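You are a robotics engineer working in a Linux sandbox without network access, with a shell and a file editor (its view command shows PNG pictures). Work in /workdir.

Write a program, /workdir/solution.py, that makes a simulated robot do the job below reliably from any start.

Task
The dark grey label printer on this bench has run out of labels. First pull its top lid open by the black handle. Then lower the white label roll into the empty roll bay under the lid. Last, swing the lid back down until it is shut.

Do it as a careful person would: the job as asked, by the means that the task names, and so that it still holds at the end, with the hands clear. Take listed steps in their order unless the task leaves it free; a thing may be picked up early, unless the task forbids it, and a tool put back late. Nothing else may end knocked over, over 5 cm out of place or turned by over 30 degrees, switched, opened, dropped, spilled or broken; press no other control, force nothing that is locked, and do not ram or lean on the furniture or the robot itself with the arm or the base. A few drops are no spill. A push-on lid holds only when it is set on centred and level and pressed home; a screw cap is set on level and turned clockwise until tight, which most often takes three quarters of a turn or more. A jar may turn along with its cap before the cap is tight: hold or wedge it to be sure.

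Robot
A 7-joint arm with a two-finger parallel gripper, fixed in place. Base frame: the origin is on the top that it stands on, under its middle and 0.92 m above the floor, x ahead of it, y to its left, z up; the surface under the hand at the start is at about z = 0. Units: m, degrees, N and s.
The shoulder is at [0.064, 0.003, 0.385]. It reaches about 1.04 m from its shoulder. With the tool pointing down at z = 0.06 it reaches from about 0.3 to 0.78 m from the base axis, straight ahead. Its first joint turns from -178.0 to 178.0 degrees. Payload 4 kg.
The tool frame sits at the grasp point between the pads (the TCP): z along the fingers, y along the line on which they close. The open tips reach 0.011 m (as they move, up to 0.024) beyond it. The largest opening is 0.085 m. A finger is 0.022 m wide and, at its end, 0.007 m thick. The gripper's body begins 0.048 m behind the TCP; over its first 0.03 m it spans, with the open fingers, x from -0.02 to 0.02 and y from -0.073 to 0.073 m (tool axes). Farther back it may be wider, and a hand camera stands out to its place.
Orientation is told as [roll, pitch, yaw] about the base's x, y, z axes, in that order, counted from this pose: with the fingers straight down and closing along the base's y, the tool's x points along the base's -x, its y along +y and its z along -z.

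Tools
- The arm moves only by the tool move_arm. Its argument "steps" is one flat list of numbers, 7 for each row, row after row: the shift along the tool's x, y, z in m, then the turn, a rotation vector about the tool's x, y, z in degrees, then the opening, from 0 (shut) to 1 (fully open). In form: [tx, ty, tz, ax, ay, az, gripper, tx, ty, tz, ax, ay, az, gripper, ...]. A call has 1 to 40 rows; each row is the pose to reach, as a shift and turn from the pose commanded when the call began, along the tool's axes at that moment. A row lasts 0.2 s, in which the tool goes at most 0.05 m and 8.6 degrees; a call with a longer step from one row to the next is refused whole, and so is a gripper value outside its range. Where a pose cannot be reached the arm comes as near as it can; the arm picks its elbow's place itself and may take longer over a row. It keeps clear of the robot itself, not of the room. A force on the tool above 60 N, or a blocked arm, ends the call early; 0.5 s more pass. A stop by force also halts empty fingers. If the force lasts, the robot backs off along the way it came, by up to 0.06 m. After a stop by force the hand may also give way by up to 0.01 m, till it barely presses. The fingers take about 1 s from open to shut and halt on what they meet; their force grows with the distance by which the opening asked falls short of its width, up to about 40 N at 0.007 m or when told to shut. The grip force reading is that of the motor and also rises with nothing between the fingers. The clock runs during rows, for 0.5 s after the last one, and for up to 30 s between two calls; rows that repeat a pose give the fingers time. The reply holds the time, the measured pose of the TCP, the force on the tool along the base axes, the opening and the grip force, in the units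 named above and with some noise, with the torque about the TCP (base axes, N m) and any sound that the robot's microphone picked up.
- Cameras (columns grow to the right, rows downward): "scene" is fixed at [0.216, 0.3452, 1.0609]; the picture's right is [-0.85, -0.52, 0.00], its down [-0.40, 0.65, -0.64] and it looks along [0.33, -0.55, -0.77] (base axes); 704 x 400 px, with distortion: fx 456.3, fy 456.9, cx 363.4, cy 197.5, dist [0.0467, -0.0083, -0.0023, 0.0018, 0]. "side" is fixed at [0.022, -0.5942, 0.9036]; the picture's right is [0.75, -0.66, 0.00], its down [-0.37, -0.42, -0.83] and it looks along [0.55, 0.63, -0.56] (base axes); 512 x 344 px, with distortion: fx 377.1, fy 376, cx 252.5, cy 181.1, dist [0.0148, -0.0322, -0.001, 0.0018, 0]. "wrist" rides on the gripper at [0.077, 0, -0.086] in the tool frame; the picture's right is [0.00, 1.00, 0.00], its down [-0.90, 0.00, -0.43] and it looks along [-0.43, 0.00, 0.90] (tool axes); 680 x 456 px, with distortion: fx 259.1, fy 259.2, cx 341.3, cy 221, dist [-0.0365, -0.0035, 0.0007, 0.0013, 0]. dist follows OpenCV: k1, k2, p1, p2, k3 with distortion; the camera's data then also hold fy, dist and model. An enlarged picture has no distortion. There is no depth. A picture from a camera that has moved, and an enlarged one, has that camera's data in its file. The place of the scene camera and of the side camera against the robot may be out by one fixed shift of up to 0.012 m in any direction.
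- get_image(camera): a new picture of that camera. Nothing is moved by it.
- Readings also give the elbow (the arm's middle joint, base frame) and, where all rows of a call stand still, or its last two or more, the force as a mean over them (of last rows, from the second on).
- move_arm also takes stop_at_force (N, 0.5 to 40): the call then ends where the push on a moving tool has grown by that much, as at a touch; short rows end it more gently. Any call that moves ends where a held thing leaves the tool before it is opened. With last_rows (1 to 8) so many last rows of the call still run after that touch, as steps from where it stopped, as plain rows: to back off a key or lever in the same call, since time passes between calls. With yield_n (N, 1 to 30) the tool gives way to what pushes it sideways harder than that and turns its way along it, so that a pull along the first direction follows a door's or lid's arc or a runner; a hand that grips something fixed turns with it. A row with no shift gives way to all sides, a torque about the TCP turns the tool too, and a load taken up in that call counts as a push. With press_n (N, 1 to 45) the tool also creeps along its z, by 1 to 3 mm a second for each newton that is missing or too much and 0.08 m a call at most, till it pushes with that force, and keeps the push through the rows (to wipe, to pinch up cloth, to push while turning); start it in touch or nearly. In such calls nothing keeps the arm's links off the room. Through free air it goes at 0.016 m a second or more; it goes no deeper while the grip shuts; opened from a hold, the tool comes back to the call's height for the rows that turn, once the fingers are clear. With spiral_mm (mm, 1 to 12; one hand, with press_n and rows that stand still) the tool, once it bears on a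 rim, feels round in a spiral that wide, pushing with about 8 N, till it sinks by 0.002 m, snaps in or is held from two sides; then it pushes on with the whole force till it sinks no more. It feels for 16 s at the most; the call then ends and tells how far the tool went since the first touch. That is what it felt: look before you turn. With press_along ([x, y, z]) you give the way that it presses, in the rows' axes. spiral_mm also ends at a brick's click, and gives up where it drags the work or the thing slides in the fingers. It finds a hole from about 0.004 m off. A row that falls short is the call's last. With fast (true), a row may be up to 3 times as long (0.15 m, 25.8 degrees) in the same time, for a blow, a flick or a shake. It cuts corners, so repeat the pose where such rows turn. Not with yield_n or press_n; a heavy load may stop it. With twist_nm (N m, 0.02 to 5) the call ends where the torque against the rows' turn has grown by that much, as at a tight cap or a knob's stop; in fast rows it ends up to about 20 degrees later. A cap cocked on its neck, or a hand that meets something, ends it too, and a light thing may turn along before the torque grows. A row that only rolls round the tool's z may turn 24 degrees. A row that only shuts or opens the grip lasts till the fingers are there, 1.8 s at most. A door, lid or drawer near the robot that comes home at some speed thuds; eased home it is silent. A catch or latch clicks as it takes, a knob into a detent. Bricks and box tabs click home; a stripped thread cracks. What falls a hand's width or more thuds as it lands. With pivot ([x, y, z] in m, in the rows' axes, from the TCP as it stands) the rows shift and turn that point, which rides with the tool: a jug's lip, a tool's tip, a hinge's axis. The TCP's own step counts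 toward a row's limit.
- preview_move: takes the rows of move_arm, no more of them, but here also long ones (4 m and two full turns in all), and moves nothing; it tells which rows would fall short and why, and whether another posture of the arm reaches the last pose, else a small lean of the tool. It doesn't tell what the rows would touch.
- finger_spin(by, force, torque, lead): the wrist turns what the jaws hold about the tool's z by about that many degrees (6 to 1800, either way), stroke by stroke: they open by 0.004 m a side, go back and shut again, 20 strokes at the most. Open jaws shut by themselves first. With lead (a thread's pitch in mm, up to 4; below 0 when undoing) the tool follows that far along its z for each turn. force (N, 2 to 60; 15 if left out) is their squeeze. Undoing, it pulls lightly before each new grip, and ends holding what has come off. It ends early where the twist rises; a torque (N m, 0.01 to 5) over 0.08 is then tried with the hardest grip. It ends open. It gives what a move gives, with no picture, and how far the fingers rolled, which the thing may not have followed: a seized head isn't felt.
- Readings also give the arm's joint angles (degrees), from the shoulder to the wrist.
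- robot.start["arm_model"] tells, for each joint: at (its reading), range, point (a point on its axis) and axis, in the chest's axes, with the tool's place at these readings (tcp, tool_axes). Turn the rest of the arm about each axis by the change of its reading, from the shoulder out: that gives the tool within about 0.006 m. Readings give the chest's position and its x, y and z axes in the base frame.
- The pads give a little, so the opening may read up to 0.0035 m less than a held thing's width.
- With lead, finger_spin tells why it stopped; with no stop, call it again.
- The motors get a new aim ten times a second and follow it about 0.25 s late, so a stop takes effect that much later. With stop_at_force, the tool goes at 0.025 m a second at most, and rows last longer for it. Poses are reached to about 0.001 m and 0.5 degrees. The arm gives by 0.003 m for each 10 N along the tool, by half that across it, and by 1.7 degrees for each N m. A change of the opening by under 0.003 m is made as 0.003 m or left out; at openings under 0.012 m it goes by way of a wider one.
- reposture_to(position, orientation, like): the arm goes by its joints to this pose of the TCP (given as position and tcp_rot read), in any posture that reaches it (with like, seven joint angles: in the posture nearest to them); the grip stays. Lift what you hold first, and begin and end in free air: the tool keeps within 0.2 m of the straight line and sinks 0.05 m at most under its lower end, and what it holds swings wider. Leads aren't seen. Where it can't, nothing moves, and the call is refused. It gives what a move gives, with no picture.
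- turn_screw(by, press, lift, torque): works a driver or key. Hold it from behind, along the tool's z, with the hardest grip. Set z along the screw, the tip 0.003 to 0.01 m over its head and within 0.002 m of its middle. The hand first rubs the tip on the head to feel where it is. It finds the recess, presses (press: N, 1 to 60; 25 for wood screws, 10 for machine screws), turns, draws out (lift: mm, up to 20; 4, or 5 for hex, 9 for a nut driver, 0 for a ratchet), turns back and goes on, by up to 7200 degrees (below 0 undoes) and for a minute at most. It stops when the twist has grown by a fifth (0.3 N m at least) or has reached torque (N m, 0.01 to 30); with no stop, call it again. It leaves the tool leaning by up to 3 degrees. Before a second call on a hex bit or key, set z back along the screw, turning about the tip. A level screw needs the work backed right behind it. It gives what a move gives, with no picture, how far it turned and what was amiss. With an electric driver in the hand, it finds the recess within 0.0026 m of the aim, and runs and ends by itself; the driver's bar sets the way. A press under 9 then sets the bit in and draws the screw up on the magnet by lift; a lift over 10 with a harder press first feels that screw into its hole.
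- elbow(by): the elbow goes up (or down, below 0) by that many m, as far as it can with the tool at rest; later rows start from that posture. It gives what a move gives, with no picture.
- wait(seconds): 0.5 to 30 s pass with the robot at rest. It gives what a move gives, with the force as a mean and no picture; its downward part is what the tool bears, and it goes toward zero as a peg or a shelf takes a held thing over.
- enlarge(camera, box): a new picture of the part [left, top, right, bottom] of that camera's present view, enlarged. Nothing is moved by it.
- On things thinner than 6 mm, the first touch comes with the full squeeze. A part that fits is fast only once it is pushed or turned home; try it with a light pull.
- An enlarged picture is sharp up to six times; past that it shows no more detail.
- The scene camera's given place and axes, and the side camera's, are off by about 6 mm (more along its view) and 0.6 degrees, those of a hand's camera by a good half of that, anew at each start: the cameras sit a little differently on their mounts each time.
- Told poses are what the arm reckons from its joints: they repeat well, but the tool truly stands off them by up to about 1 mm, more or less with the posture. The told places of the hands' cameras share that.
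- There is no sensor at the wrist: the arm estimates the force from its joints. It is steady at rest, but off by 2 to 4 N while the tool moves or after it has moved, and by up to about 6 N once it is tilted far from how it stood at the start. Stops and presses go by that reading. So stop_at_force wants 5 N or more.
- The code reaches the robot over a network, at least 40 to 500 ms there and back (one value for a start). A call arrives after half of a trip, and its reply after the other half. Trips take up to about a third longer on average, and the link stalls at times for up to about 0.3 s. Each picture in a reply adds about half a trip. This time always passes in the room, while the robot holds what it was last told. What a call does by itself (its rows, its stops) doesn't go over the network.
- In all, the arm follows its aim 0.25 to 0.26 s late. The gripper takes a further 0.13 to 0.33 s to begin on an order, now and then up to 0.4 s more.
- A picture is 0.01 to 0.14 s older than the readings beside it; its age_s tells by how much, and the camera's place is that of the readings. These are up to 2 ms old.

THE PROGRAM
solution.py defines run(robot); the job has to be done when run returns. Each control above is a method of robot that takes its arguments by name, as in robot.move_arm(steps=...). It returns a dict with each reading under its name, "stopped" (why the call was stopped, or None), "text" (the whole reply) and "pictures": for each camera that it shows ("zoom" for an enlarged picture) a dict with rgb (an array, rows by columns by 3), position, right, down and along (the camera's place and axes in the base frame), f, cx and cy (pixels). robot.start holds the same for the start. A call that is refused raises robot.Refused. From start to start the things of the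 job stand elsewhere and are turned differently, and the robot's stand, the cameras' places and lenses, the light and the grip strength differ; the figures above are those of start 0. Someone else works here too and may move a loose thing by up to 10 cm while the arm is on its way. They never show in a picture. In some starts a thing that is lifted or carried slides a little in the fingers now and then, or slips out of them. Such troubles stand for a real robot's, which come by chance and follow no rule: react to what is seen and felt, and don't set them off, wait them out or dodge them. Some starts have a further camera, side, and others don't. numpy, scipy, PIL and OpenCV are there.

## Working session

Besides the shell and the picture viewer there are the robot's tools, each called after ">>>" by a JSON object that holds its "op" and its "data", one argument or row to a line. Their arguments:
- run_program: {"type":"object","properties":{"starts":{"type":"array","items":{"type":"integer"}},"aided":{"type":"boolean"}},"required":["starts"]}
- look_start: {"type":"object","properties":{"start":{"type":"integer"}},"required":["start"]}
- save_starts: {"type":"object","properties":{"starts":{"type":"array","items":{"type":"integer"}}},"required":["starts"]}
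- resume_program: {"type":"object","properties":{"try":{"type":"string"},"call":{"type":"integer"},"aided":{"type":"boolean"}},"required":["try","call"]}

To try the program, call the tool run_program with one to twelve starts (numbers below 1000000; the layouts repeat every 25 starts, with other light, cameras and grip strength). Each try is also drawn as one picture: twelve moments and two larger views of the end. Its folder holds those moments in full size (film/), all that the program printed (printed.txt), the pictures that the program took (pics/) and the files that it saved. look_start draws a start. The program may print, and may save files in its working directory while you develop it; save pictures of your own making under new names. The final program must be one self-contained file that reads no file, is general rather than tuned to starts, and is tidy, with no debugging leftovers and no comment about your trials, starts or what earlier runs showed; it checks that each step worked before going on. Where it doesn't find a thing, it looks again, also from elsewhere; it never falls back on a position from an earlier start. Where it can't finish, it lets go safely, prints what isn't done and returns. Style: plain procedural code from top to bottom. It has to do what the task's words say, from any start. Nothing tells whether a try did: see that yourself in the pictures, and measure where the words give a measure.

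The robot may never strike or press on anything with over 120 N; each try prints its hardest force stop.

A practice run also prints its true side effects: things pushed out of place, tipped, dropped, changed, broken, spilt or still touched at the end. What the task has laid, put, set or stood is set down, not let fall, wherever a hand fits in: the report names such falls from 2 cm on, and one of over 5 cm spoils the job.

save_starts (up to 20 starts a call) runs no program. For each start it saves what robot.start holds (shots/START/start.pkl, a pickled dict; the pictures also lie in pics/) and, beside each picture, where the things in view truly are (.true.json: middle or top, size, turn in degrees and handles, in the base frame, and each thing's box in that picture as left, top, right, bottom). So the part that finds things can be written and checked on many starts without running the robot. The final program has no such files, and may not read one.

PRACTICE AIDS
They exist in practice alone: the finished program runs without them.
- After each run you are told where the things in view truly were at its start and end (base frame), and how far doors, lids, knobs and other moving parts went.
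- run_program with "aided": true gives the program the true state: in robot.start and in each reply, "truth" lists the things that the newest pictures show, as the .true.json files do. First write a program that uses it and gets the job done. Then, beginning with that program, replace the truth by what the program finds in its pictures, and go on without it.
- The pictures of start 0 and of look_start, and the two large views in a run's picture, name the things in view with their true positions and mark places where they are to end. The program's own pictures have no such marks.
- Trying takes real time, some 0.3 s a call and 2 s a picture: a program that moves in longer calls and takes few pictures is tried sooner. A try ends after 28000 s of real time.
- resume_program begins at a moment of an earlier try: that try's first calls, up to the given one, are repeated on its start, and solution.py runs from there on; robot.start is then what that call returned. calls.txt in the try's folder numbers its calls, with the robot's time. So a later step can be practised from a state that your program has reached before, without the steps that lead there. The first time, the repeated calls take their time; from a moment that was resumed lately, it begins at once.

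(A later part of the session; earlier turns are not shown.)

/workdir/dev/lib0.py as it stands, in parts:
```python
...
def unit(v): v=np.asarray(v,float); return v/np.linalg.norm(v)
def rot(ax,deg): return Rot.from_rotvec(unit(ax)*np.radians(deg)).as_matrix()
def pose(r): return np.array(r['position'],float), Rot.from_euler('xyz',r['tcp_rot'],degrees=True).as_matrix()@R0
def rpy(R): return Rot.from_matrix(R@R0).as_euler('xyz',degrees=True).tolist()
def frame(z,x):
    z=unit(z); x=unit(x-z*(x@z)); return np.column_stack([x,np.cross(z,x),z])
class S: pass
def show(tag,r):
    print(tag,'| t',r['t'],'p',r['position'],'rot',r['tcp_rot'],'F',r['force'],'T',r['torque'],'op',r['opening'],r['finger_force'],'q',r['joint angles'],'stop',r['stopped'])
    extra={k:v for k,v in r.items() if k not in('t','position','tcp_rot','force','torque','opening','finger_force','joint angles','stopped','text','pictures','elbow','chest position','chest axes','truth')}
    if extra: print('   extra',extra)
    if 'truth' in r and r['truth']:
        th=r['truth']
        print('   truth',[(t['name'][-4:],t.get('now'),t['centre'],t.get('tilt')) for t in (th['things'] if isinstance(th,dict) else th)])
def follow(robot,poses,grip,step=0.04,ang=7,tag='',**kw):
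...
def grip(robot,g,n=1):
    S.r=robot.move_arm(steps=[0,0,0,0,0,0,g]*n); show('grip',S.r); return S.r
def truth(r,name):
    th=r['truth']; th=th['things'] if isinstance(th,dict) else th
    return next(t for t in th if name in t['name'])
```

```bash
cd /workdir/runs/002_start0; ls . pics film; cut -c1-420 printed.txt; cat calls.txt | cut -c1-200
```

```text
.:
calls.txt
film
film.png
pics
printed.txt
solution.py

film:
00_0s.png
01_0s.png
02_6s.png
03_6s.png
04_12s.png
05_12s.png
06_17s.png
07_17s.png
08_20s.png
09_20s.png
10_20s.png
11_20s.png

pics:
000_scene.json
000_scene.png
000_side.json
000_side.png
000_wrist.json
000_wrist.png
002_wrist.json
002_wrist.png
004_wrist.json
004_wrist.png
005_zoom.json
005_zoom.png
010_wrist.json
010_wrist.png
012_side.json
012_side.png
015_side.json
015_side.png
017_side.json
017_side.png
019_side.json
019_side.png
023_scene.json
023_scene.png
024_wrist.json
024_wrist.png
[{'name': 'invoice label printer lid', 'centre': [0.65, -0.08, 0.261], 'handles': [[0.65, 0.03, 0.3]], 'moves': 'turns', 'axis': [1.0, 0.0, 0.0], 'pivot': [0.65, -0.22, 0.27], 'now': -0.0, 'shut_open': [0.0, 100.0]}, {'name': 'label roll', 'centre': [0.423, -0.077, 0.052], 'size': [0.11, 0.11, 0.104], 'yaw': 135.0, 'tilt': 0, 'foot_top_z': [0.0, 0.104]}]
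[0.65 0.03 0.3 ] [ 0.65 -0.22  0.27] [1. 0. 0.] [0. 1. 0.]
 | t 2.6 p [0.65, 0.0307, 0.4995] rot [0.1, 0.1, 0.0] F [-0.6, -1.3, -0.7] T [0.17, -0.2, 0.03] op 0.0851 0.1 q [173.5, -49.9, 128.3, 18.1, 42.6, 117.7, 170.5] stop None
   extra {"joints allow a turn about the tool's z of": [340.0, 0.0]}
   truth [(' lid', -0.0, [0.65, -0.08, 0.261], None), ('roll', None, [0.423, -0.077, 0.052], 0), ('tton', -0.0, [0.65, 0.221, 0.151], None), ('itch', -0.0, [0.712, 0.228, 0.151], None)]
t: 2.6
position: [0.65, 0.0307, 0.4995]
tcp_rot: [0.1, 0.1, 0.0]
force: [-0.6, -1.3, -0.7]
torque: [0.17, -0.2, 0.03]
opening: 0.0851
finger_force: 0.1
joint angles: [173.5, -49.9, 128.3, 18.1, 42.6, 117.7, 170.5]
elbow: [0.3791, -0.02, 0.659]
joints allow a turn about the tool's z of: [340.0, 0.0]
chest position: [-0.0, 0.0001, 0.3848]
chest axes: [[1.0, 0.0, 0.0], [0.0, 1.0, 0.0], [0.0, 0.0, 1.0]]
[]
 | t 4.2 p [0.6501, 0.0288, 0.3609] rot [-0.1, 0.0, 0.0] F [-1.4, -0.8, -1.1] T [0.15, -0.11, 0.01] op 0.0851 0.3 q [159.5, -49.5, 124.2, 55.6, 39.0, 90.9, 157.4] stop None
   extra {"joints allow a turn about the tool's z of": [350.0, -20.0]}
   truth [(' lid', -0.0, [0.65, -0.08, 0.261], None), ('roll', None, [0.423, -0.077, 0.052], 0), ('tton', -0.0, [0.65, 0.221, 0.151], None), ('itch', -0.0, [0.712, 0.228, 0.151], None)]
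taken
2.72 times; it has an f, cx and cy of its own
{'position': array([0.216 , 0.3452, 1.0609]), 'right': array([-0.8532, -0.5216,  0.    ]), 'down': array([-0.4002,  0.6547, -0.6412]), 'along': array([ 0.3345, -0.5471, -0.7673]), 'f': 1243.1, 'cx': 551.1, 'cy': 101.9, 'age_s': 0.075} (397, 704, 3)
 | t 6.0 p [0.6503, 0.03, 0.3193] rot [-0.1, 0.1, 0.0] F [-1.2, -1.6, -0.9] T [0.3, -0.32, 0.03] op 0.034 0.1 q [157.8, -52.1, 122.3, 61.1, 42.1, 86.0, 154.3] stop None
   extra {"joints allow a turn about the tool's z of": [350.0, -30.0]}
   truth [(' lid', -0.0, [0.65, -0.08, 0.261], None), ('roll', None, [0.423, -0.077, 0.052], 0), ('tton', -0.0, [0.65, 0.221, 0.151], None), ('itch', -0.0, [0.712, 0.228, 0.151], None)]
 | t 7.3 p [0.6499, 0.0308, 0.2992] rot [0.2, -0.2, 0.0] F [-0.8, 0.3, -1.2] T [-0.08, -0.18, 0.05] op 0.034 0.1 q [156.9, -53.1, 122.1, 64.0, 43.0, 82.9, 153.0] stop None
   extra {"joints allow a turn about the tool's z of": [350.0, -30.0]}
   truth [(' lid', -0.0, [0.65, -0.08, 0.261], None), ('roll', None, [0.423, -0.077, 0.052], 0), ('tton', -0.0, [0.65, 0.221, 0.151], None), ('itch', -0.0, [0.712, 0.228, 0.151], None)]
grip | t 8.9 p [0.6498, 0.0297, 0.3005] rot [0.1, -0.2, 0.0] F [-0.6, -2.3, -0.3] T [-0.17, 0.15, 0.09] op 0.0096 39.6 q [156.9, -53.0, 122.1, 63.9, 43.0, 83.1, 153.1] stop None
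   extra {'mean force': [-0.73, -0.58, -1.19], "joints allow a turn about the tool's z of": [350.0, -30.0]}
   truth [(' lid', -0.0, [0.65, -0.08, 0.261], None), ('roll', None, [0.423, -0.077, 0.052], 0), ('tton', -0.0, [0.65, 0.221, 0.151], None), ('itch', -0.0, [0.712, 0.228, 0.151], None)]
 | t 10.6 p [0.6499, 0.0141, 0.3631] rot [6.3, 0.1, 0.0] F [-0.4, -1.1, -7.7] T [0.34, -0.03, -0.11] op 0.0096 39.9 q [153.5, -51.4, 118.4, 55.6, 37.6, 90.6, 159.7] stop None
   extra {"joints allow a turn about the tool's z of": [350.0, -20.0]}
   truth [(' lid', 14.6, [0.65, -0.082, 0.297], None), ('roll', None, [0.423, -0.077, 0.052], 0), ('tton', -0.0, [0.65, 0.221, 0.151], None), ('itch', -0.0, [0.712, 0.228, 0.151], None)]
taken [{'name': 'invoice label printer lid', 'centre': [0.65, -0.082, 0.297], 'handles': [[0.65, 0.014, 0.362]], 'moves': 'turns', 'axis': [1.0, 0.0, 0.0], 'pivot': [0.65, -0.22, 0.27], 'now': 14.6, 'shut_open': [0.0, 100.0]}, {'name': 'label roll', 'centre': [0.423, -0.077, 0.052], 'size': [0.11, 0.11, 0.104], 'yaw': 135.0, 'tilt': 0, 'foot_top_z': [0.0, 0.104]}, {'name': 'invoice label printer print button', 'centr
 | t 12.4 p [0.6499, -0.0179, 0.422] rot [11.6, -0.2, -0.1] F [-2.6, -0.7, -5.8] T [0.23, -0.28, -0.1] op 0.0096 39.9 q [150.6, -51.3, 114.3, 44.7, 35.3, 99.7, 166.0] stop None
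   extra {"joints allow a turn about the tool's z of": [360.0, -10.0]}
   truth [(' lid', 29.8, [0.65, -0.094, 0.332], None), ('roll', None, [0.423, -0.077, 0.052], 0), ('tton', -0.0, [0.65, 0.221, 0.151], None), ('itch', -0.0, [0.712, 0.228, 0.151], None)]
taken [{'name': 'invoice label printer lid', 'centre': [0.65, -0.094, 0.332], 'handles': [[0.65, -0.018, 0.42]], 'moves': 'turns', 'axis': [1.0, 0.0, 0.0], 'pivot': [0.65, -0.22, 0.27], 'now': 29.8, 'shut_open': [0.0, 100.0]}, {'name': 'label roll', 'centre': [0.423, -0.077, 0.052], 'size': [0.11, 0.11, 0.104], 'yaw': 135.0, 'tilt': 0, 'foot_top_z': [0.0, 0.104]}, {'name': 'invoice label printer print button', 'centr
 | t 14.1 p [0.6502, -0.0627, 0.4691] rot [18.2, 0.3, 0.0] F [-2.6, 2.9, -3.3] T [0.2, 0.13, -0.19] op 0.0096 40.0 q [151.6, -54.4, 112.3, 25.3, 35.1, 113.1, 175.1] stop None
   extra {"joints allow a turn about the tool's z of": [360.0, 0.0]}
   truth [(' lid', 44.5, [0.65, -0.114, 0.362], None), ('roll', None, [0.423, -0.077, 0.052], 0), ('tton', -0.0, [0.65, 0.221, 0.151], None), ('itch', -0.0, [0.712, 0.228, 0.151], None)]
taken [{'name': 'invoice label printer lid', 'centre': [0.65, -0.114, 0.362], 'handles': [[0.65, -0.063, 0.467]], 'moves': 'turns', 'axis': [1.0, 0.0, 0.0], 'pivot': [0.65, -0.22, 0.27], 'now': 44.5, 'shut_open': [0.0, 100.0]}, {'name': 'label roll', 'centre': [0.423, -0.077, 0.052], 'size': [0.11, 0.11, 0.104], 'yaw': 135.0, 'tilt': 0, 'foot_top_z': [0.0, 0.104]}, {'name': 'invoice label printer print button', 'cent
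 | t 15.2 p [0.65, -0.0779, 0.4803] rot [20.0, -0.4, -0.2] F [4.4, 5.7, -1.2] T [0.35, 0.05, -0.33] op 0.0096 39.7 q [151.8, -57.5, 96.8, 19.1, 49.3, 118.3, 175.5] stop None
   extra {'out of reach, approached as far as the arm can': 'row 2 (row 2: joint 6, 7 at its end (1 is at the shoulder); short by 0.008 m and 1.0 degrees)', "joints allow a turn about the tool's z of": [360.0, 0.0]}
   truth [(' lid', 48.7, [0.65, -0.121, 0.37], None), ('roll', None, [0.423, -0.077, 0.052], 0), ('tton', -0.0, [0.65, 0.221, 0.151], None)]
taken [{'name': 'invoice label printer lid', 'centre': [0.65, -0.121, 0.37], 'handles': [[0.65, -0.078, 0.478]], 'moves': 'turns', 'axis': [1.0, 0.0, 0.0], 'pivot': [0.65, -0.22, 0.27], 'now': 48.7, 'shut_open': [0.0, 100.0]}, {'name': 'label roll', 'centre': [0.423, -0.077, 0.052], 'size': [0.11, 0.11, 0.104], 'yaw': 135.0, 'tilt': 0, 'foot_top_z': [0.0, 0.104]}, {'name': 'invoice label printer print button', 'centr
grip | t 17.4 p [0.6502, -0.079, 0.4809] rot [19.7, -0.3, -0.3] F [-2.8, -0.5, -2.2] T [0.23, -0.24, -0.17] op 0.03 0.0 q [152.3, -57.3, 98.5, 18.2, 48.4, 118.6, 176.1] stop None
   extra {'mean force': [-3.22, -0.33, -3.49], "joints allow a turn about the tool's z of": [360.0, 0.0]}
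   truth [(' lid', 49.0, [0.65, -0.122, 0.37], None), ('roll', None, [0.423, -0.077, 0.052], 0), ('tton', -0.0, [0.65, 0.221, 0.151], None)]
wait | t 20.0 p [0.6501, -0.079, 0.4807] rot [19.7, -0.3, -0.3] F [-3.0, -0.6, -2.3] T [0.25, -0.26, -0.17] op 0.03 0.0 q [152.3, -57.3, 98.5, 18.2, 48.4, 118.6, 176.1] stop None
   extra {'mean force': [-2.86, -0.5, -2.26]}
   truth [(' lid', 49.0, [0.65, -0.122, 0.37], None), ('roll', None, [0.423, -0.077, 0.052], 0), ('tton', -0.0, [0.65, 0.221, 0.151], None)]
taken [{'name': 'invoice label printer lid', 'centre': [0.65, -0.122, 0.37], 'handles': [[0.65, -0.079, 0.478]], 'moves': 'turns', 'axis': [1.0, 0.0, 0.0], 'pivot': [0.65, -0.22, 0.27], 'now': 49.0, 'shut_open': [0.0, 100.0]}, {'name': 'label roll', 'centre': [0.423, -0.077, 0.052], 'size': [0.11, 0.11, 0.104], 'yaw': 135.0, 'tilt': 0, 'foot_top_z': [0.0, 0.104]}, {'name': 'invoice label printer print button', 'centr
{'stopped': None, 'text': 'would fall short: row 1 (row 1: joint 6, 7 at its end (1 is at the shoulder); short by 0.497 m and 0.0 degrees; no clear posture reaches the last pose from here)', 'would fall short': 'row 1 (row 1: joint 6, 7 at its end (1 is at the shoulder); short by 0.497 m and 0.0 degrees; no clear posture reaches the last pose from here)', 'truth': [{'name': 'invoice label printer lid', 'centre': [0.6
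1 2.6 s move_arm
2 2.7 s get_image
3 4.2 s move_arm
4 4.3 s get_image
5 4.4 s enlarge
6 6.0 s move_arm
7 7.3 s move_arm
8 8.9 s move_arm
9 8.9 s get_image
10 10.6 s move_arm
11 10.7 s get_image
12 12.4 s move_arm
13 12.5 s get_image
14 14.1 s move_arm
15 14.2 s get_image
16 15.2 s move_arm
17 15.3 s get_image
18 17.4 s move_arm
19 20.0 s wait
20 20.1 s get_image
21 20.2 s get_image
22 20.4 s preview_move
```

View /workdir/runs/002_start0/film.png

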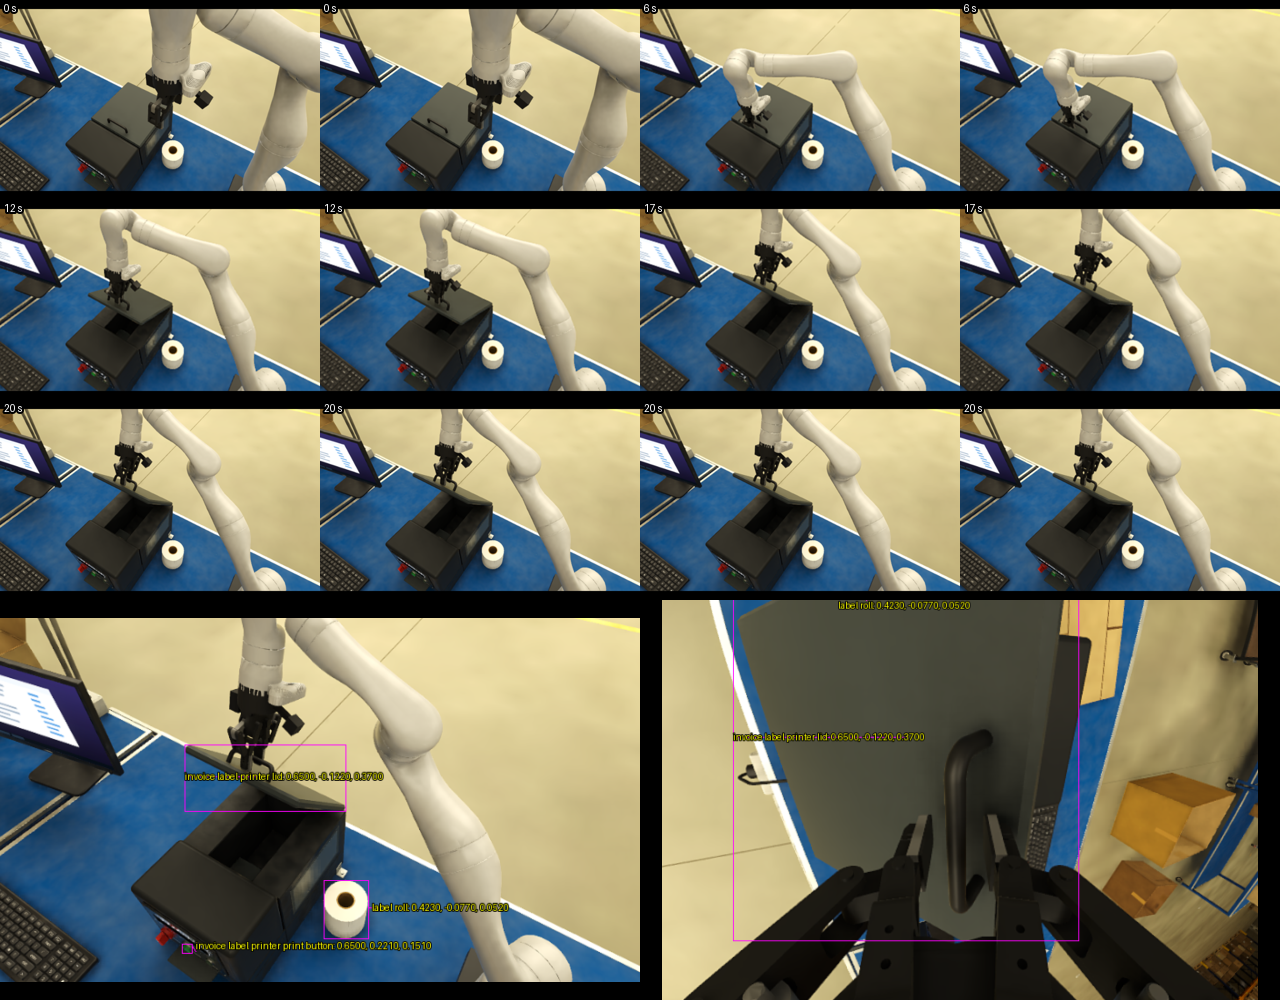

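```bash
cd /workdir/runs/002_start0; cat > /workdir/dev/mont.py <<'E'
import sys,cv2,numpy as np
# usage: mont.py out cols gamma scale files...
out,cols,g,sc=sys.argv[1],int(sys.argv[2]),float(sys.argv[3]),float(sys.argv[4])
ims=[]
for f in sys.argv[5:]:
    im=cv2.imread(f); im=(255*(im/255.)**g).astype(np.uint8); im=cv2.resize(im,None,fx=sc,fy=sc,interpolation=cv2.INTER_AREA if sc<1 else cv2.INTER_CUBIC)
    cv2.putText(im,'/'.join(f.split('/')[-3:]).replace('pics/','')[-34:],(3,12),0,0.42,(0,255,255),1); ims.append(im)
h=max(i.shape[0] for i in ims); w=max(i.shape[1] for i in ims)
rows=(len(ims)+cols-1)//cols; M=np.zeros((rows*h,cols*w,3),np.uint8)
for k,i in enumerate(ims): M[k//cols*h:k//cols*h+i.shape[0],k%cols*w:k%cols*w+i.shape[1]]=i
cv2.imwrite(out,M)
E
python3 /workdir/dev/mont.py /tmp/a.png 2 0.6 1 pics/002_wrist.png pics/004_wrist.png pics/005_zoom.png pics/023_scene.png
```

```text
(no output)
```

View /tmp/a.png

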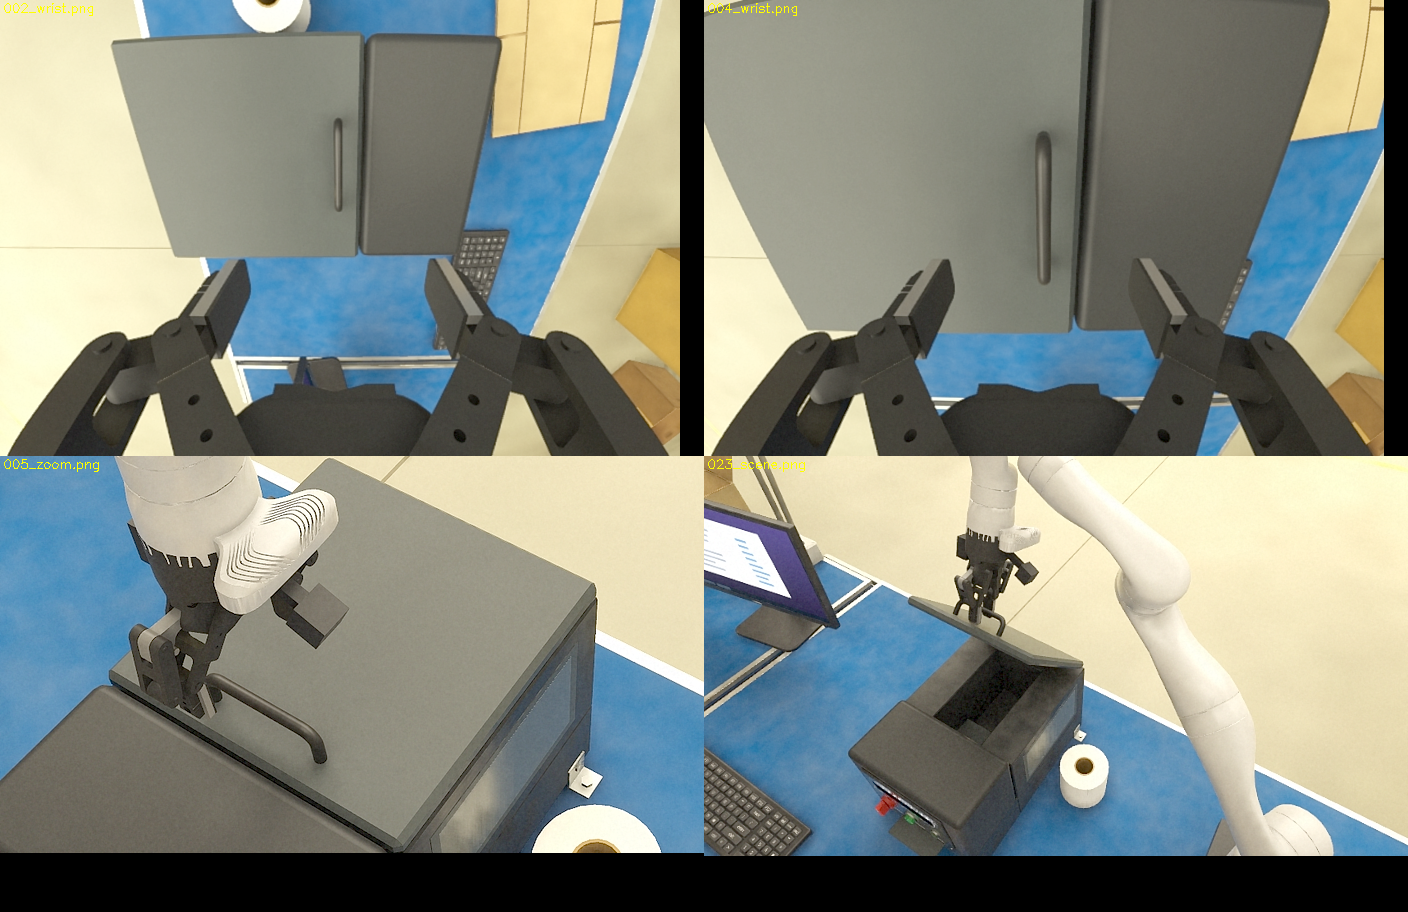

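```bash
cd /workdir; cat > dev/kin0.py <<'E'
class Arm:
    def __init__(s,start):
        m=start['arm_model']; C=np.array(start['chest axes']).T; c=np.array(start['chest position'])
        s.at=np.array(m['at']); s.rng=np.array(m['range']); s.pt=np.array(m['point'])@C.T+c; s.ax=np.array([unit(C@a) for a in m['axis']])
        s.tcp=C@m['tcp']+c; s.R=Rot.from_matrix(C@np.array(m['tool_axes']).T).as_matrix()
    def fk(s,q):
        R=np.eye(3); t=np.zeros(3); pts=[];axs=[]
        Rs=Rot.from_rotvec(s.ax*np.radians(np.asarray(q)-s.at)[:,None]).as_matrix()
        for i in range(7):
            pts.append(R@s.pt[i]+t); axs.append(R@s.ax[i])
            t=R@(s.pt[i]-Rs[i]@s.pt[i])+t; R=R@Rs[i]
        return R@s.tcp+t,R@s.R,np.array(pts),np.array(axs)
    def ik(s,p,R,q,n=60,margin=0):
        q=np.array(q,float)
        for _ in range(n):
            p0,R0_,pts,axs=s.fk(q)
            e=np.r_[p-p0,0.3*Rot.from_matrix(R@R0_.T).as_rotvec()]
            if np.linalg.norm(e)<2e-4: return q,True
            J=np.vstack([np.cross(axs,p0-pts).T,0.3*axs.T])
            d=np.degrees(J.T@np.linalg.solve(J@J.T+2e-4*np.eye(6),e))
            d*=min(1,20/np.abs(d).max())
            q=np.clip(q+d,s.rng[:,0]+margin,s.rng[:,1]-margin)
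        return q,False
E
cat dev/lib0.py dev/kin0.py > /tmp/k.py; cat >> /tmp/k.py <<'E'
import json
st=pickle.load(open('shots/0/start.pkl','rb')); A=Arm(st)
p,R,pts,axs=A.fk([0]*7); np.set_printoptions(precision=4,suppress=True); print(p,R,pts,axs,sep='\n')
print(A.fk([151.8, -57.5, 96.8, 19.1, 49.3, 118.3, 175.5])[0], A.fk([156.9, -53.0, 122.1, 63.9, 43.0, 83.1, 153.1])[0])
Sh=np.array([0.06,0,0.385]);L1,L2,L3=0.4208,0.3143,0.3095
def ok(p,z):
    w=p-z*L3-Sh; d=np.linalg.norm(w)
    if d>0.727: return False
    b=np.degrees(np.arccos((d*d+L2*L2-L1*L1)/(2*d*L2)))
    g=np.degrees(np.arccos(w@z/d))
    return g-b<113
for s in range(13):
    lid=[t for t in json.load(open(f'shots/{s}/pics/000_wrist.true.json'))['things'] if 'lid' in t['name']][0]
    H=np.array(lid['handles'][0]); P=np.array(lid['pivot']); a=unit(lid['axis']); f=np.cross(Z,a)
    out=[]
    for psi in (-60,-70,-80,-90,-100,-110):
        best=(0,0)
        for tau in (0,15,-15,30,-30,45,-45,60,-60):
            for th in range(40,101):
                z=rot(a,th+psi)@rot(f,tau)@-Z
                if not ok(P+rot(a,th)@(H-P)-0.012*z,z): break
            if th>best[0]: best=(th,tau)
        out.append(best)
    print(s,out)
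E
python3 /tmp/k.py
```

```text
[0.0599 0.0016 1.4294]
[[-1.     -0.0002 -0.    ]
 [ 0.0002 -1.      0.0001]
 [-0.      0.0001  1.    ]]
[[ 0.06    0.0001  0.2565]
 [ 0.06   -0.0053  0.3848]
 [ 0.0599 -0.0117  0.5952]
 [ 0.06   -0.0052  0.8056]
 [ 0.06    0.0011  1.014 ]
 [ 0.06    0.0014  1.1199]
 [ 0.06    0.0016  1.2873]]
[[ 0.      0.      1.    ]
 [ 0.0002  1.      0.    ]
 [ 0.0001 -0.0001 -1.    ]
 [ 0.0001  1.     -0.0001]
 [ 0.     -0.0001 -1.    ]
 [ 0.0002  1.     -0.0001]
 [ 0.     -0.0001 -1.    ]]
[ 0.6501 -0.0777  0.4803] [0.6499 0.0296 0.3006]
0 [(100, -30), (100, -30), (100, -30), (100, -30), (100, -30), (100, -15)]
1 [(100, -30), (100, -30), (100, -30), (100, -30), (100, -15), (100, -15)]
2 [(100, -45), (100, -45), (100, -45), (100, -30), (100, -30), (100, -15)]
3 [(74, 60), (78, 60), (82, 60), (86, 60), (90, 60), (95, 45)]
4 [(100, -60), (100, -60), (100, -60), (100, -45), (100, -45), (100, -30)]
5 [(79, -60), (83, -60), (87, -60), (90, -60), (95, -60), (99, -60)]
6 [(79, -60), (82, -60), (86, -60), (90, -60), (94, -60), (98, -60)]
7 [(74, 60), (78, 60), (82, 60), (86, 60), (90, 60), (95, 45)]
8 [(100, -15), (100, -15), (100, -15), (100, -15), (100, -15), (100, -15)]
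9 [(75, 60), (78, 60), (82, 60), (86, 60), (90, 45), (95, 30)]
10 [(74, 60), (78, 60), (82, 60), (86, 60), (90, 60), (95, 45)]
11 [(72, -60), (76, -60), (80, -60), (84, -60), (88, -60), (92, -60)]
12 [(100, -30), (100, -30), (100, -30), (100, -30), (100, -15), (100, -15)]
```

```bash
cd /workdir; cat >> dev/kin0.py <<'E'
def natural(A,p,R):
    w=p-0.31*R[:,2]; az=np.degrees(np.arctan2(w[1],w[0]-0.06)); best=None
    for j7 in (0,120,-120):
        q,ok=A.ik(p,R,[az,25,0,70,0,70,j7],margin=1)
        c=(not ok)*1e3+abs(q[2])+0.3*abs(q[4])
        if best is None or c<best[0]: best=(c,q,ok)
    return best[1],best[2]
def repost(robot,A,p,R):
    q,ok=natural(A,p,R); print('natural',q.round(0),ok)
    S.r=robot.reposture_to(position=[float(v) for v in p],orientation=rpy(R),like=[float(v) for v in q]); show('repost',S.r); return S.r
E
cat > dev/e2.py <<'E'
def run(robot):
    S.r=robot.start; A=Arm(robot.start)
    lid=truth(S.r,'lid'); roll=truth(S.r,'roll')
    H=np.array(lid['handles'][0]); P=np.array(lid['pivot']); a=unit(lid['axis']); f=np.cross(Z,a)
    Rd=frame(-Z,a); tau=-35
    def at(th,psi,back=0.010):
        R=rot(a,th+psi)@rot(f,tau)@Rd
        return P+rot(a,th)@(H-P)-back*R[:,2],R
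    repost(robot,A,*at(0,-30,0.2))
    follow(robot,[at(0,-30,0.04)],0.35)
    follow(robot,[at(0,-30)],0.35,stop_at_force=10)
    grip(robot,0)
    robot.get_image(camera='wrist')
    for th0 in range(0,96,12):
        follow(robot,[at(t,-30-0.45*t) for t in np.arange(th0+3,th0+12.1,3)],0)
    robot.get_image(camera='wrist')
    robot.enlarge(camera='side',box=[250,80,400,180])
    grip(robot,0.25)
    follow(robot,[at(96,-30-0.45*96,0.1)],0.25)
    C=P+f*0.15
    for d,zz,x in ((0.0,0.5,a),(0,0.4,a),(0,0.33,a)):
        R=frame(-Z,x)
        follow(robot,[(C*[1,1,0]+f*d+Z*zz-x*0.04+f*0.03,R)],1)
        robot.get_image(camera='wrist')
    robot.enlarge(camera='wrist',box=[200,0,480,280])
    R=frame(-Z,f)
    follow(robot,[(C*[1,1,0]+Z*0.40,R)],1)
    robot.get_image(camera='wrist')
    robot.get_image(camera='scene')
    R=frame(-Z,a)
    c=np.array(roll['centre'])
    follow(robot,[(C*[1,1,0]+Z*0.42+f*0.05,R),(c*[1,1,0]+Z*0.42+f*0.13-a*0.04,R),(c*[1,1,0]+Z*0.42-a*0.06,R),(c*[1,1,0]+Z*0.2-a*0.06,R)],1)
    robot.get_image(camera='wrist')
    robot.get_image(camera='scene')
    robot.enlarge(camera='scene',box=[200,160,420,330])
E
cat dev/lib0.py dev/kin0.py dev/e2.py > solution.py
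```

```text
(no output)
```

>>> {"op": "run_program", "data": {
  "starts": [0],
  "aided": true
}}

```text
start 0: the program crashed; ended at 34 s after 20 calls; force stops 1, the hardest at 79 N; side effects: printer far lid is still touched; picture: runs/003_start0/film.png
truly, at the start (base frame, m): invoice label printer lid middle [0.65, -0.08, 0.261], turned to -0.0 degrees (shut 0.0, open 100.0); label roll middle [0.423, -0.077, 0.052], turned 135.0 degrees
truly, at the end (base frame, m): invoice label printer lid middle [0.65, -0.116, 0.364], turned to 45.8 degrees (shut 0.0, open 100.0); label roll middle [0.423, -0.077, 0.052], turned 135.0 degrees; invoice label printer print button middle [0.65, 0.221, 0.151], slid to -0.0 (shut 0.0, open 0.004); invoice label printer power switch middle [0.712, 0.228, 0.151], turned to -0.0 degrees (shut 0.0, open 90.0)
truly, parts that move: invoice label printer lid turns from 0 (shut) to 100 (open) degrees: -0 at the start, -0 to 96.2 on the way, 45.8 at the end; invoice label printer print button slides from 0 (shut) to 4 (open) mm: -0 at the start, -0 to -0 on the way, -0 at the end; invoice label printer power switch turns from 0 (shut) to 90 (open) degrees: -0 at the start, -0 to -0 on the way, -0 at the end
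164.6] F [-2.8, 1.4, -1.8] T [-0.21, -0.36, -0.16] op 0.0211 0.1 q [-51.8, 36.7, -22.1, 48.9, -23.3, 78.4, 29.3] stop None
   extra {'mean force': [-3.21, 1.38, -3.53], "joints allow a turn about the tool's z of": [220.0, -170.0]}
   truth [(' lid', 96.2, [0.65, -0.227, 0.41], None), ('roll', None, [0.423, -0.077, 0.052], 0)]
 | t 30.6 p [0.5941, -0.3095, 0.5854] rot [-27.5, 33.1, 166.1] F [-2.3, 0.6, -1.2] T [-0.14, -0.33, -0.09] op 0.0211 0.0 q [-57.5, 36.6, -23.2, 38.6, -25.4, 91.0, 30.7] stop None
   extra {"joints allow a turn about the tool's z of": [210.0, -150.0]}
   truth [(' lid', 96.2, [0.65, -0.227, 0.41], None), ('roll', None, [0.423, -0.077, 0.052], 0)]
 | t 33.0 p [0.6116, -0.0396, 0.5013] rot [0.1, 0.3, 179.9] F [-0.7, -1.4, 1.3] T [0.17, -0.23, 0.14] op 0.0851 0.2 q [-8.3, 37.0, -12.0, 37.2, 7.5, 106.0, 0.6] stop None
   extra {"joints allow a turn about the tool's z of": [190.0, -190.0]}
   truth [(' lid', 58.2, [0.65, -0.139, 0.385], None), ('roll', None, [0.423, -0.077, 0.052], 0), ('tton', -0.0, [0.65, 0.221, 0.151], None)]
 | t 34.5 p [0.6144, -0.0099, 0.4569] rot [4.7, 2.5, -178.1] F [-1.1, 3.0, -0.4] T [-0.22, -0.08, 0.04] op 0.0855 0.0 q [-3.6, 33.3, -11.1, 52.3, 10.9, 92.7, -3.1] stop stopped in row 3: the force on the tool passed its limit at 79 N (the readings are from after the stop); the commanded pose is now the measured one
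   extra {"joints allow a turn about the tool's z of": [190.0, -190.0], 'stops so far': '1, the hardest at 79 N', 'stopped in row 3': 'the force on the tool passed its limit at 79 N (the readings are from after the stop); the commanded pose is now the measured one'}
Traceback (most recent call last):
  File "solution.py", line 93, in run
    follow(robot,[(C*[1,1,0]+f*d+Z*zz-x*0.04+f*0.03,R)],1)
    ~~~~~~^^^^^^^^^^^^^^^^^^^^^^^^^^^^^^^^^^^^^^^^^^^^^^^^
  File "solution.py", line 30, in follow
    S.r=robot.move_arm(steps=[float(v) for v in rows],**kw); show(tag,S.r)
                                                             ~~~~^^^^^^^^^
  File "solution.py", line 17, in show
    print('   truth',[(t['name'][-4:],t.get('now'),t['centre'],t.get('tilt')) for t in (th['things'] if isinstance(th,dict) else th)])
                                                   ~^^^^^^^^^^
KeyError: 'centre'
```

```bash
cd /workdir/runs/003_start0; grep -v extra printed.txt | cut -c1-200; cat calls.txt | tr '\n' ';'; ls pics; python3 /workdir/dev/mont.py /tmp/a.png 2 0.6 1 pics/*_wrist.png pics/*zoom.png
```

```text
natural [ 36.  13.  -3. 102.  51.  62. -53.] True
repost | t 11.1 p [0.5358, 0.112, 0.4423] rot [35.1, 29.5, -160.8] F [-1.7, -0.8, -1.1] T [-0.13, -0.27, 0.23] op 0.0851 0.0 q [37.3, 13.4, -1.4, 101.3, 50.3, 62.1, -52.4] stop None
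   truth [(' lid', -0.0, [0.65, -0.08, 0.261], None), ('roll', None, [0.423, -0.077, 0.052], 0), ('tton', -0.0, [0.65, 0.221, 0.151], None), ('itch', -0.0, [0.712, 0.228, 0.151], None)]
 | t 12.7 p [0.627, 0.0462, 0.328] rot [35.0, 30.0, -160.7] F [-1.3, 0.2, -1.9] T [-0.14, -0.43, 0.22] op 0.03 0.0 q [26.7, 27.1, 4.1, 105.1, 63.3, 40.1, -61.7] stop None
   truth [(' lid', -0.0, [0.65, -0.08, 0.261], None), ('roll', None, [0.423, -0.077, 0.052], 0), ('tton', -0.0, [0.65, 0.221, 0.151], None), ('itch', -0.0, [0.712, 0.228, 0.151], None)]
 | t 14.4 p [0.6445, 0.0346, 0.3072] rot [35.5, 29.7, -160.5] F [0.2, -0.1, -0.9] T [-0.17, -0.04, 0.13] op 0.03 0.0 q [25.6, 30.5, 5.7, 104.2, 65.8, 37.3, -63.4] stop None
   truth [(' lid', -0.0, [0.65, -0.08, 0.261], None), ('roll', None, [0.423, -0.077, 0.052], 0), ('tton', -0.0, [0.65, 0.221, 0.151], None), ('itch', -0.0, [0.712, 0.228, 0.151], None)]
grip | t 15.8 p [0.6446, 0.034, 0.3079] rot [35.6, 29.9, -160.7] F [0.5, -1.0, -0.9] T [-0.13, -0.02, -0.26] op 0.01 39.9 q [25.7, 30.5, 5.8, 104.2, 65.9, 37.4, -63.8] stop None
   truth [(' lid', -0.0, [0.65, -0.08, 0.261], None), ('roll', None, [0.423, -0.077, 0.052], 0), ('tton', -0.0, [0.65, 0.221, 0.151], None), ('itch', -0.0, [0.712, 0.228, 0.151], None)]
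 | t 17.3 p [0.6443, 0.0223, 0.3569] rot [27.3, 31.5, -165.2] F [3.0, 1.1, -7.5] T [0.0, -0.15, -0.31] op 0.01 39.5 q [16.3, 23.7, -0.3, 100.9, 52.2, 37.0, -47.6] stop None
   truth [(' lid', 11.3, [0.65, -0.081, 0.289], None), ('roll', None, [0.423, -0.077, 0.052], 0), ('tton', -0.0, [0.65, 0.221, 0.151], None), ('itch', -0.0, [0.712, 0.228, 0.151], None)]
 | t 18.7 p [0.6441, -0.0012, 0.4074] rot [20.3, 33.3, -168.8] F [-0.2, 0.9, -8.6] T [0.01, -0.24, -0.34] op 0.01 39.8 q [5.4, 18.2, -6.2, 97.4, 38.1, 37.2, -30.8] stop None
   truth [(' lid', 23.9, [0.65, -0.089, 0.319], None), ('roll', None, [0.423, -0.077, 0.052], 0), ('tton', -0.0, [0.65, 0.221, 0.151], None), ('itch', -0.0, [0.712, 0.228, 0.151], None)]
 | t 20.1 p [0.6442, -0.0337, 0.4504] rot [12.1, 34.2, -173.1] F [-2.7, 2.7, -8.1] T [0.08, -0.2, -0.48] op 0.01 39.9 q [-8.3, 15.3, -12.4, 91.8, 20.5, 39.9, -11.4] stop None
   truth [(' lid', 36.1, [0.65, -0.102, 0.345], None), ('roll', None, [0.423, -0.077, 0.052], 0), ('tton', -0.0, [0.65, 0.221, 0.151], None), ('itch', -0.0, [0.712, 0.228, 0.151], None)]
 | t 21.5 p [0.6442, -0.0741, 0.4851] rot [4.5, 34.9, -177.4] F [-3.7, 2.0, -6.7] T [0.26, -0.04, -0.37] op 0.01 40.0 q [-20.6, 14.8, -16.4, 85.7, 5.3, 44.9, 4.7] stop None
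   truth [(' lid', 48.1, [0.65, -0.12, 0.369], None), ('roll', None, [0.423, -0.077, 0.052], 0), ('tton', -0.0, [0.65, 0.221, 0.151], None)]
 | t 22.9 p [0.6444, -0.12, 0.5106] rot [-3.5, 34.7, 178.0] F [-3.4, 3.9, -5.0] T [0.16, 0.01, -0.64] op 0.01 39.5 q [-31.4, 17.1, -18.6, 78.0, -7.0, 52.8, 16.9] stop None
   truth [(' lid', 59.9, [0.65, -0.142, 0.387], None), ('roll', None, [0.423, -0.077, 0.052], 0)]
 | t 24.3 p [0.6443, -0.173, 0.5264] rot [-11.6, 34.3, 173.4] F [-5.1, 4.5, -1.7] T [0.02, 0.35, -0.59] op 0.01 39.6 q [-40.3, 21.7, -19.7, 69.5, -15.6, 61.3, 24.9] stop None
   truth [(' lid', 72.2, [0.65, -0.169, 0.401], None), ('roll', None, [0.423, -0.077, 0.052], 0)]
 | t 25.7 p [0.6446, -0.2272, 0.5307] rot [-19.6, 33.4, 169.0] F [-6.4, 3.1, -0.6] T [0.2, 0.24, -0.59] op 0.01 39.6 q [-48.0, 28.7, -22.1, 59.9, -20.2, 69.8, 28.6] stop None
   truth [(' lid', 84.5, [0.65, -0.198, 0.409], None), ('roll', None, [0.423, -0.077, 0.052], 0)]
 | t 27.1 p [0.6445, -0.279, 0.5239] rot [-26.9, 31.7, 164.8] F [-8.9, 4.1, -1.9] T [0.09, 0.04, -0.58] op 0.01 39.5 q [-52.1, 36.8, -22.3, 48.9, -23.5, 78.4, 29.7] stop None
   truth [(' lid', 96.1, [0.65, -0.226, 0.41], None), ('roll', None, [0.423, -0.077, 0.052], 0)]
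grip | t 29.3 p [0.6446, -0.2791, 0.5242] rot [-26.7, 31.5, 164.6] F [-2.8, 1.4, -1.8] T [-0.21, -0.36, -0.16] op 0.0211 0.1 q [-51.8, 36.7, -22.1, 48.9, -23.3, 78.4, 29.3] stop None
   truth [(' lid', 96.2, [0.65, -0.227, 0.41], None), ('roll', None, [0.423, -0.077, 0.052], 0)]
 | t 30.6 p [0.5941, -0.3095, 0.5854] rot [-27.5, 33.1, 166.1] F [-2.3, 0.6, -1.2] T [-0.14, -0.33, -0.09] op 0.0211 0.0 q [-57.5, 36.6, -23.2, 38.6, -25.4, 91.0, 30.7] stop None
   truth [(' lid', 96.2, [0.65, -0.227, 0.41], None), ('roll', None, [0.423, -0.077, 0.052], 0)]
 | t 33.0 p [0.6116, -0.0396, 0.5013] rot [0.1, 0.3, 179.9] F [-0.7, -1.4, 1.3] T [0.17, -0.23, 0.14] op 0.0851 0.2 q [-8.3, 37.0, -12.0, 37.2, 7.5, 106.0, 0.6] stop None
   truth [(' lid', 58.2, [0.65, -0.139, 0.385], None), ('roll', None, [0.423, -0.077, 0.052], 0), ('tton', -0.0, [0.65, 0.221, 0.151], None)]
 | t 34.5 p [0.6144, -0.0099, 0.4569] rot [4.7, 2.5, -178.1] F [-1.1, 3.0, -0.4] T [-0.22, -0.08, 0.04] op 0.0855 0.0 q [-3.6, 33.3, -11.1, 52.3, 10.9, 92.7, -3.1] stop stopped in row 3: the force on 
Traceback (most recent call last):
  File "solution.py", line 93, in run
    follow(robot,[(C*[1,1,0]+f*d+Z*zz-x*0.04+f*0.03,R)],1)
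    ~~~~~~^^^^^^^^^^^^^^^^^^^^^^^^^^^^^^^^^^^^^^^^^^^^^^^^
  File "solution.py", line 30, in follow
    S.r=robot.move_arm(steps=[float(v) for v in rows],**kw); show(tag,S.r)
                                                             ~~~~^^^^^^^^^
  File "solution.py", line 17, in show
    print('   truth',[(t['name'][-4:],t.get('now'),t['centre'],t.get('tilt')) for t in (th['things'] if isinstance(th,dict) else th)])
                                                   ~^^^^^^^^^^
KeyError: 'centre'
1 11.1 s reposture_to;2 12.7 s move_arm;3 14.4 s move_arm;4 15.8 s move_arm;5 15.9 s get_image;6 17.3 s move_arm;7 18.7 s move_arm;8 20.1 s move_arm;9 21.5 s move_arm;10 22.9 s move_arm;11 24.3 s move_arm;12 25.7 s move_arm;13 27.1 s move_arm;14 27.1 s get_image;15 27.3 s enlarge;16 29.3 s move_arm;17 30.6 s move_arm;18 33.0 s move_arm;19 33.1 s get_image;20 34.5 s move_arm;000_scene.json
000_scene.png
000_side.json
000_side.png
000_wrist.json
000_wrist.png
006_wrist.json
006_wrist.png
017_wrist.json
017_wrist.png
018_zoom.json
018_zoom.png
023_wrist.json
023_wrist.png
```

View /tmp/a.png

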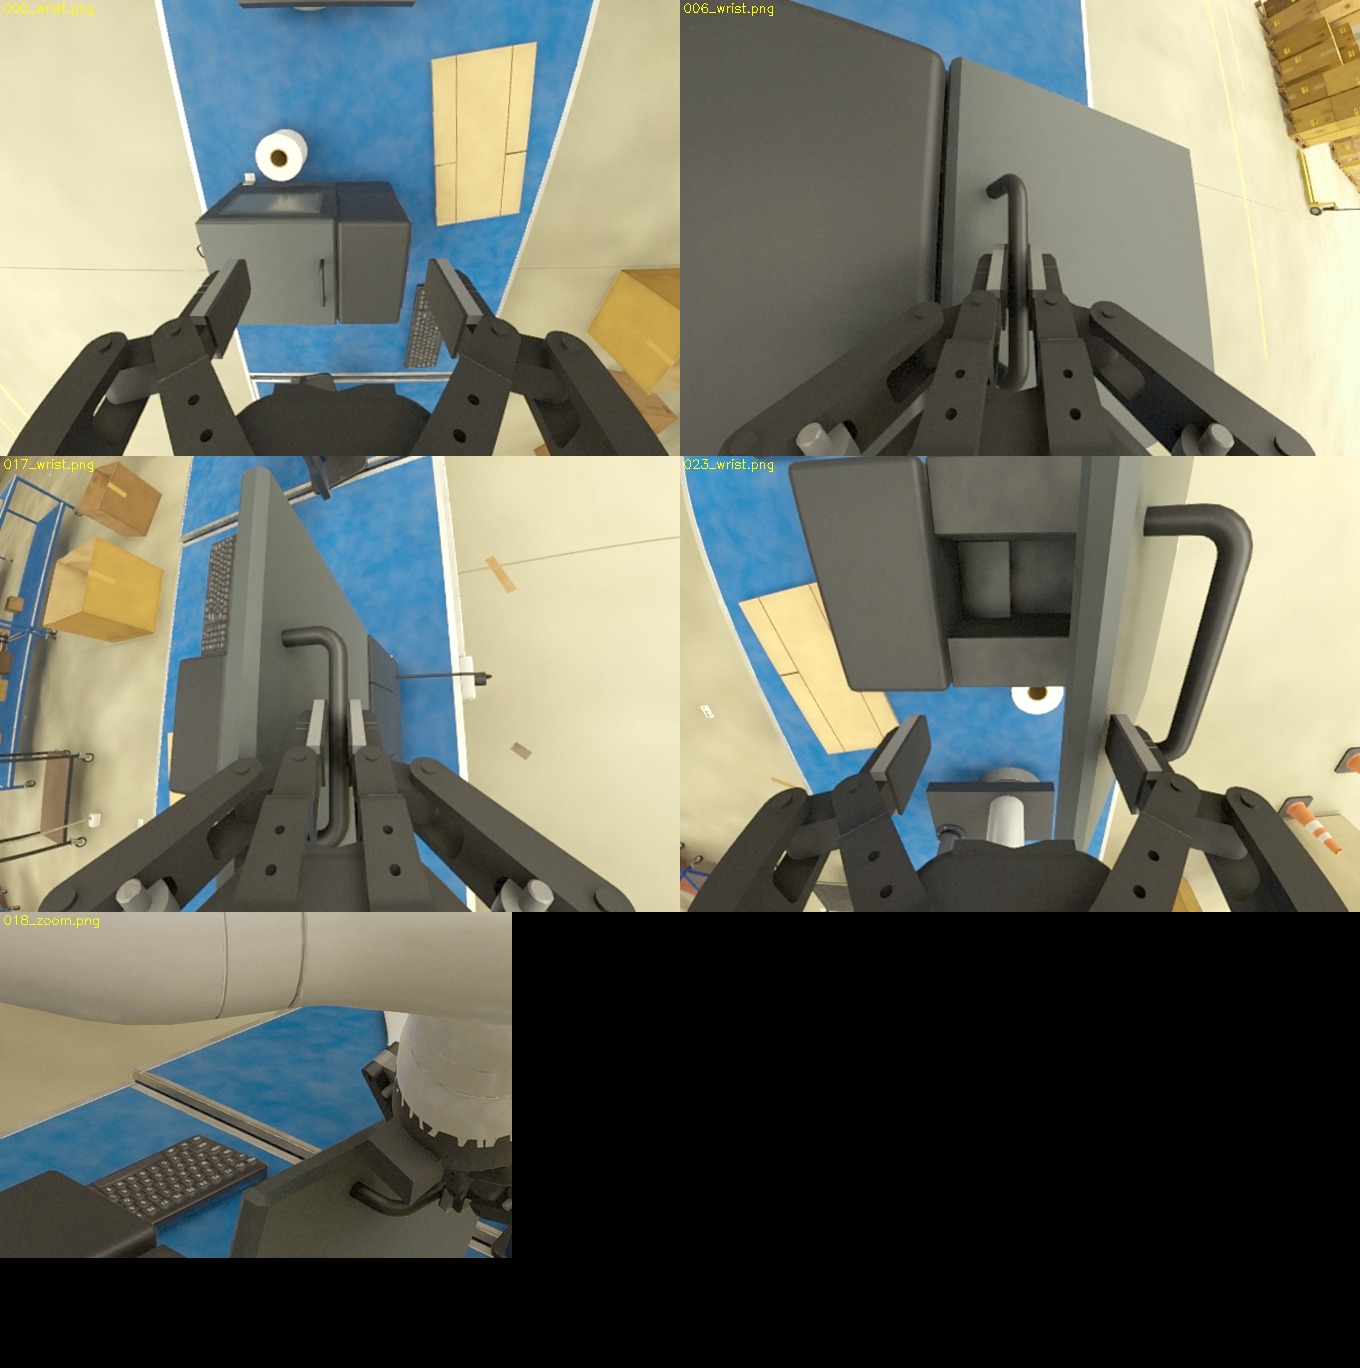

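```bash
cd /workdir; sed -i "s/t\['centre'\],t.get('tilt')/t.get('centre') or t,t.get('tilt')/" dev/lib0.py; cat > dev/e3.py <<'E'
def run(robot):
    S.r=robot.start
    P=np.array([0.65,-0.22,0.27]); a=np.array([1.,0,0]); f=np.cross(Z,a)
    p,R=pose(S.r)
    follow(robot,[(np.array([0.45,-0.3,0.6]),R),(np.array([0.45,-0.05,0.55]),frame(-Z,a))],1)
    C=(P+f*0.15)*[1,1,0]
    for d,zz,x in ((0.0,0.48,a),(0,0.33,a)):
        R=frame(-Z,x)
        follow(robot,[(C+f*d+Z*zz-x*0.04+f*0.0,R)],1)
        r=robot.get_image(camera='wrist'); print(r['truth'])
    R=frame(-Z,f)
    follow(robot,[(C+Z*0.40+f*0.03,R)],1)
    robot.get_image(camera='wrist')
    follow(robot,[(C+Z*0.30-f*0.03,R)],1)
    robot.get_image(camera='wrist')
    robot.enlarge(camera='scene',box=[200,60,420,330])
    R=frame(-Z,a)
    c=np.array([0.423,-0.077,0])
    follow(robot,[(C+Z*0.42+f*0.05,R),(c+Z*0.42+f*0.05-a*0.06,R),(c+Z*0.2-a*0.06,R)],1)
    robot.get_image(camera='wrist')
    robot.get_image(camera='scene')
E
cat dev/lib0.py dev/kin0.py dev/e3.py > solution.py
```

```text
(no output)
```

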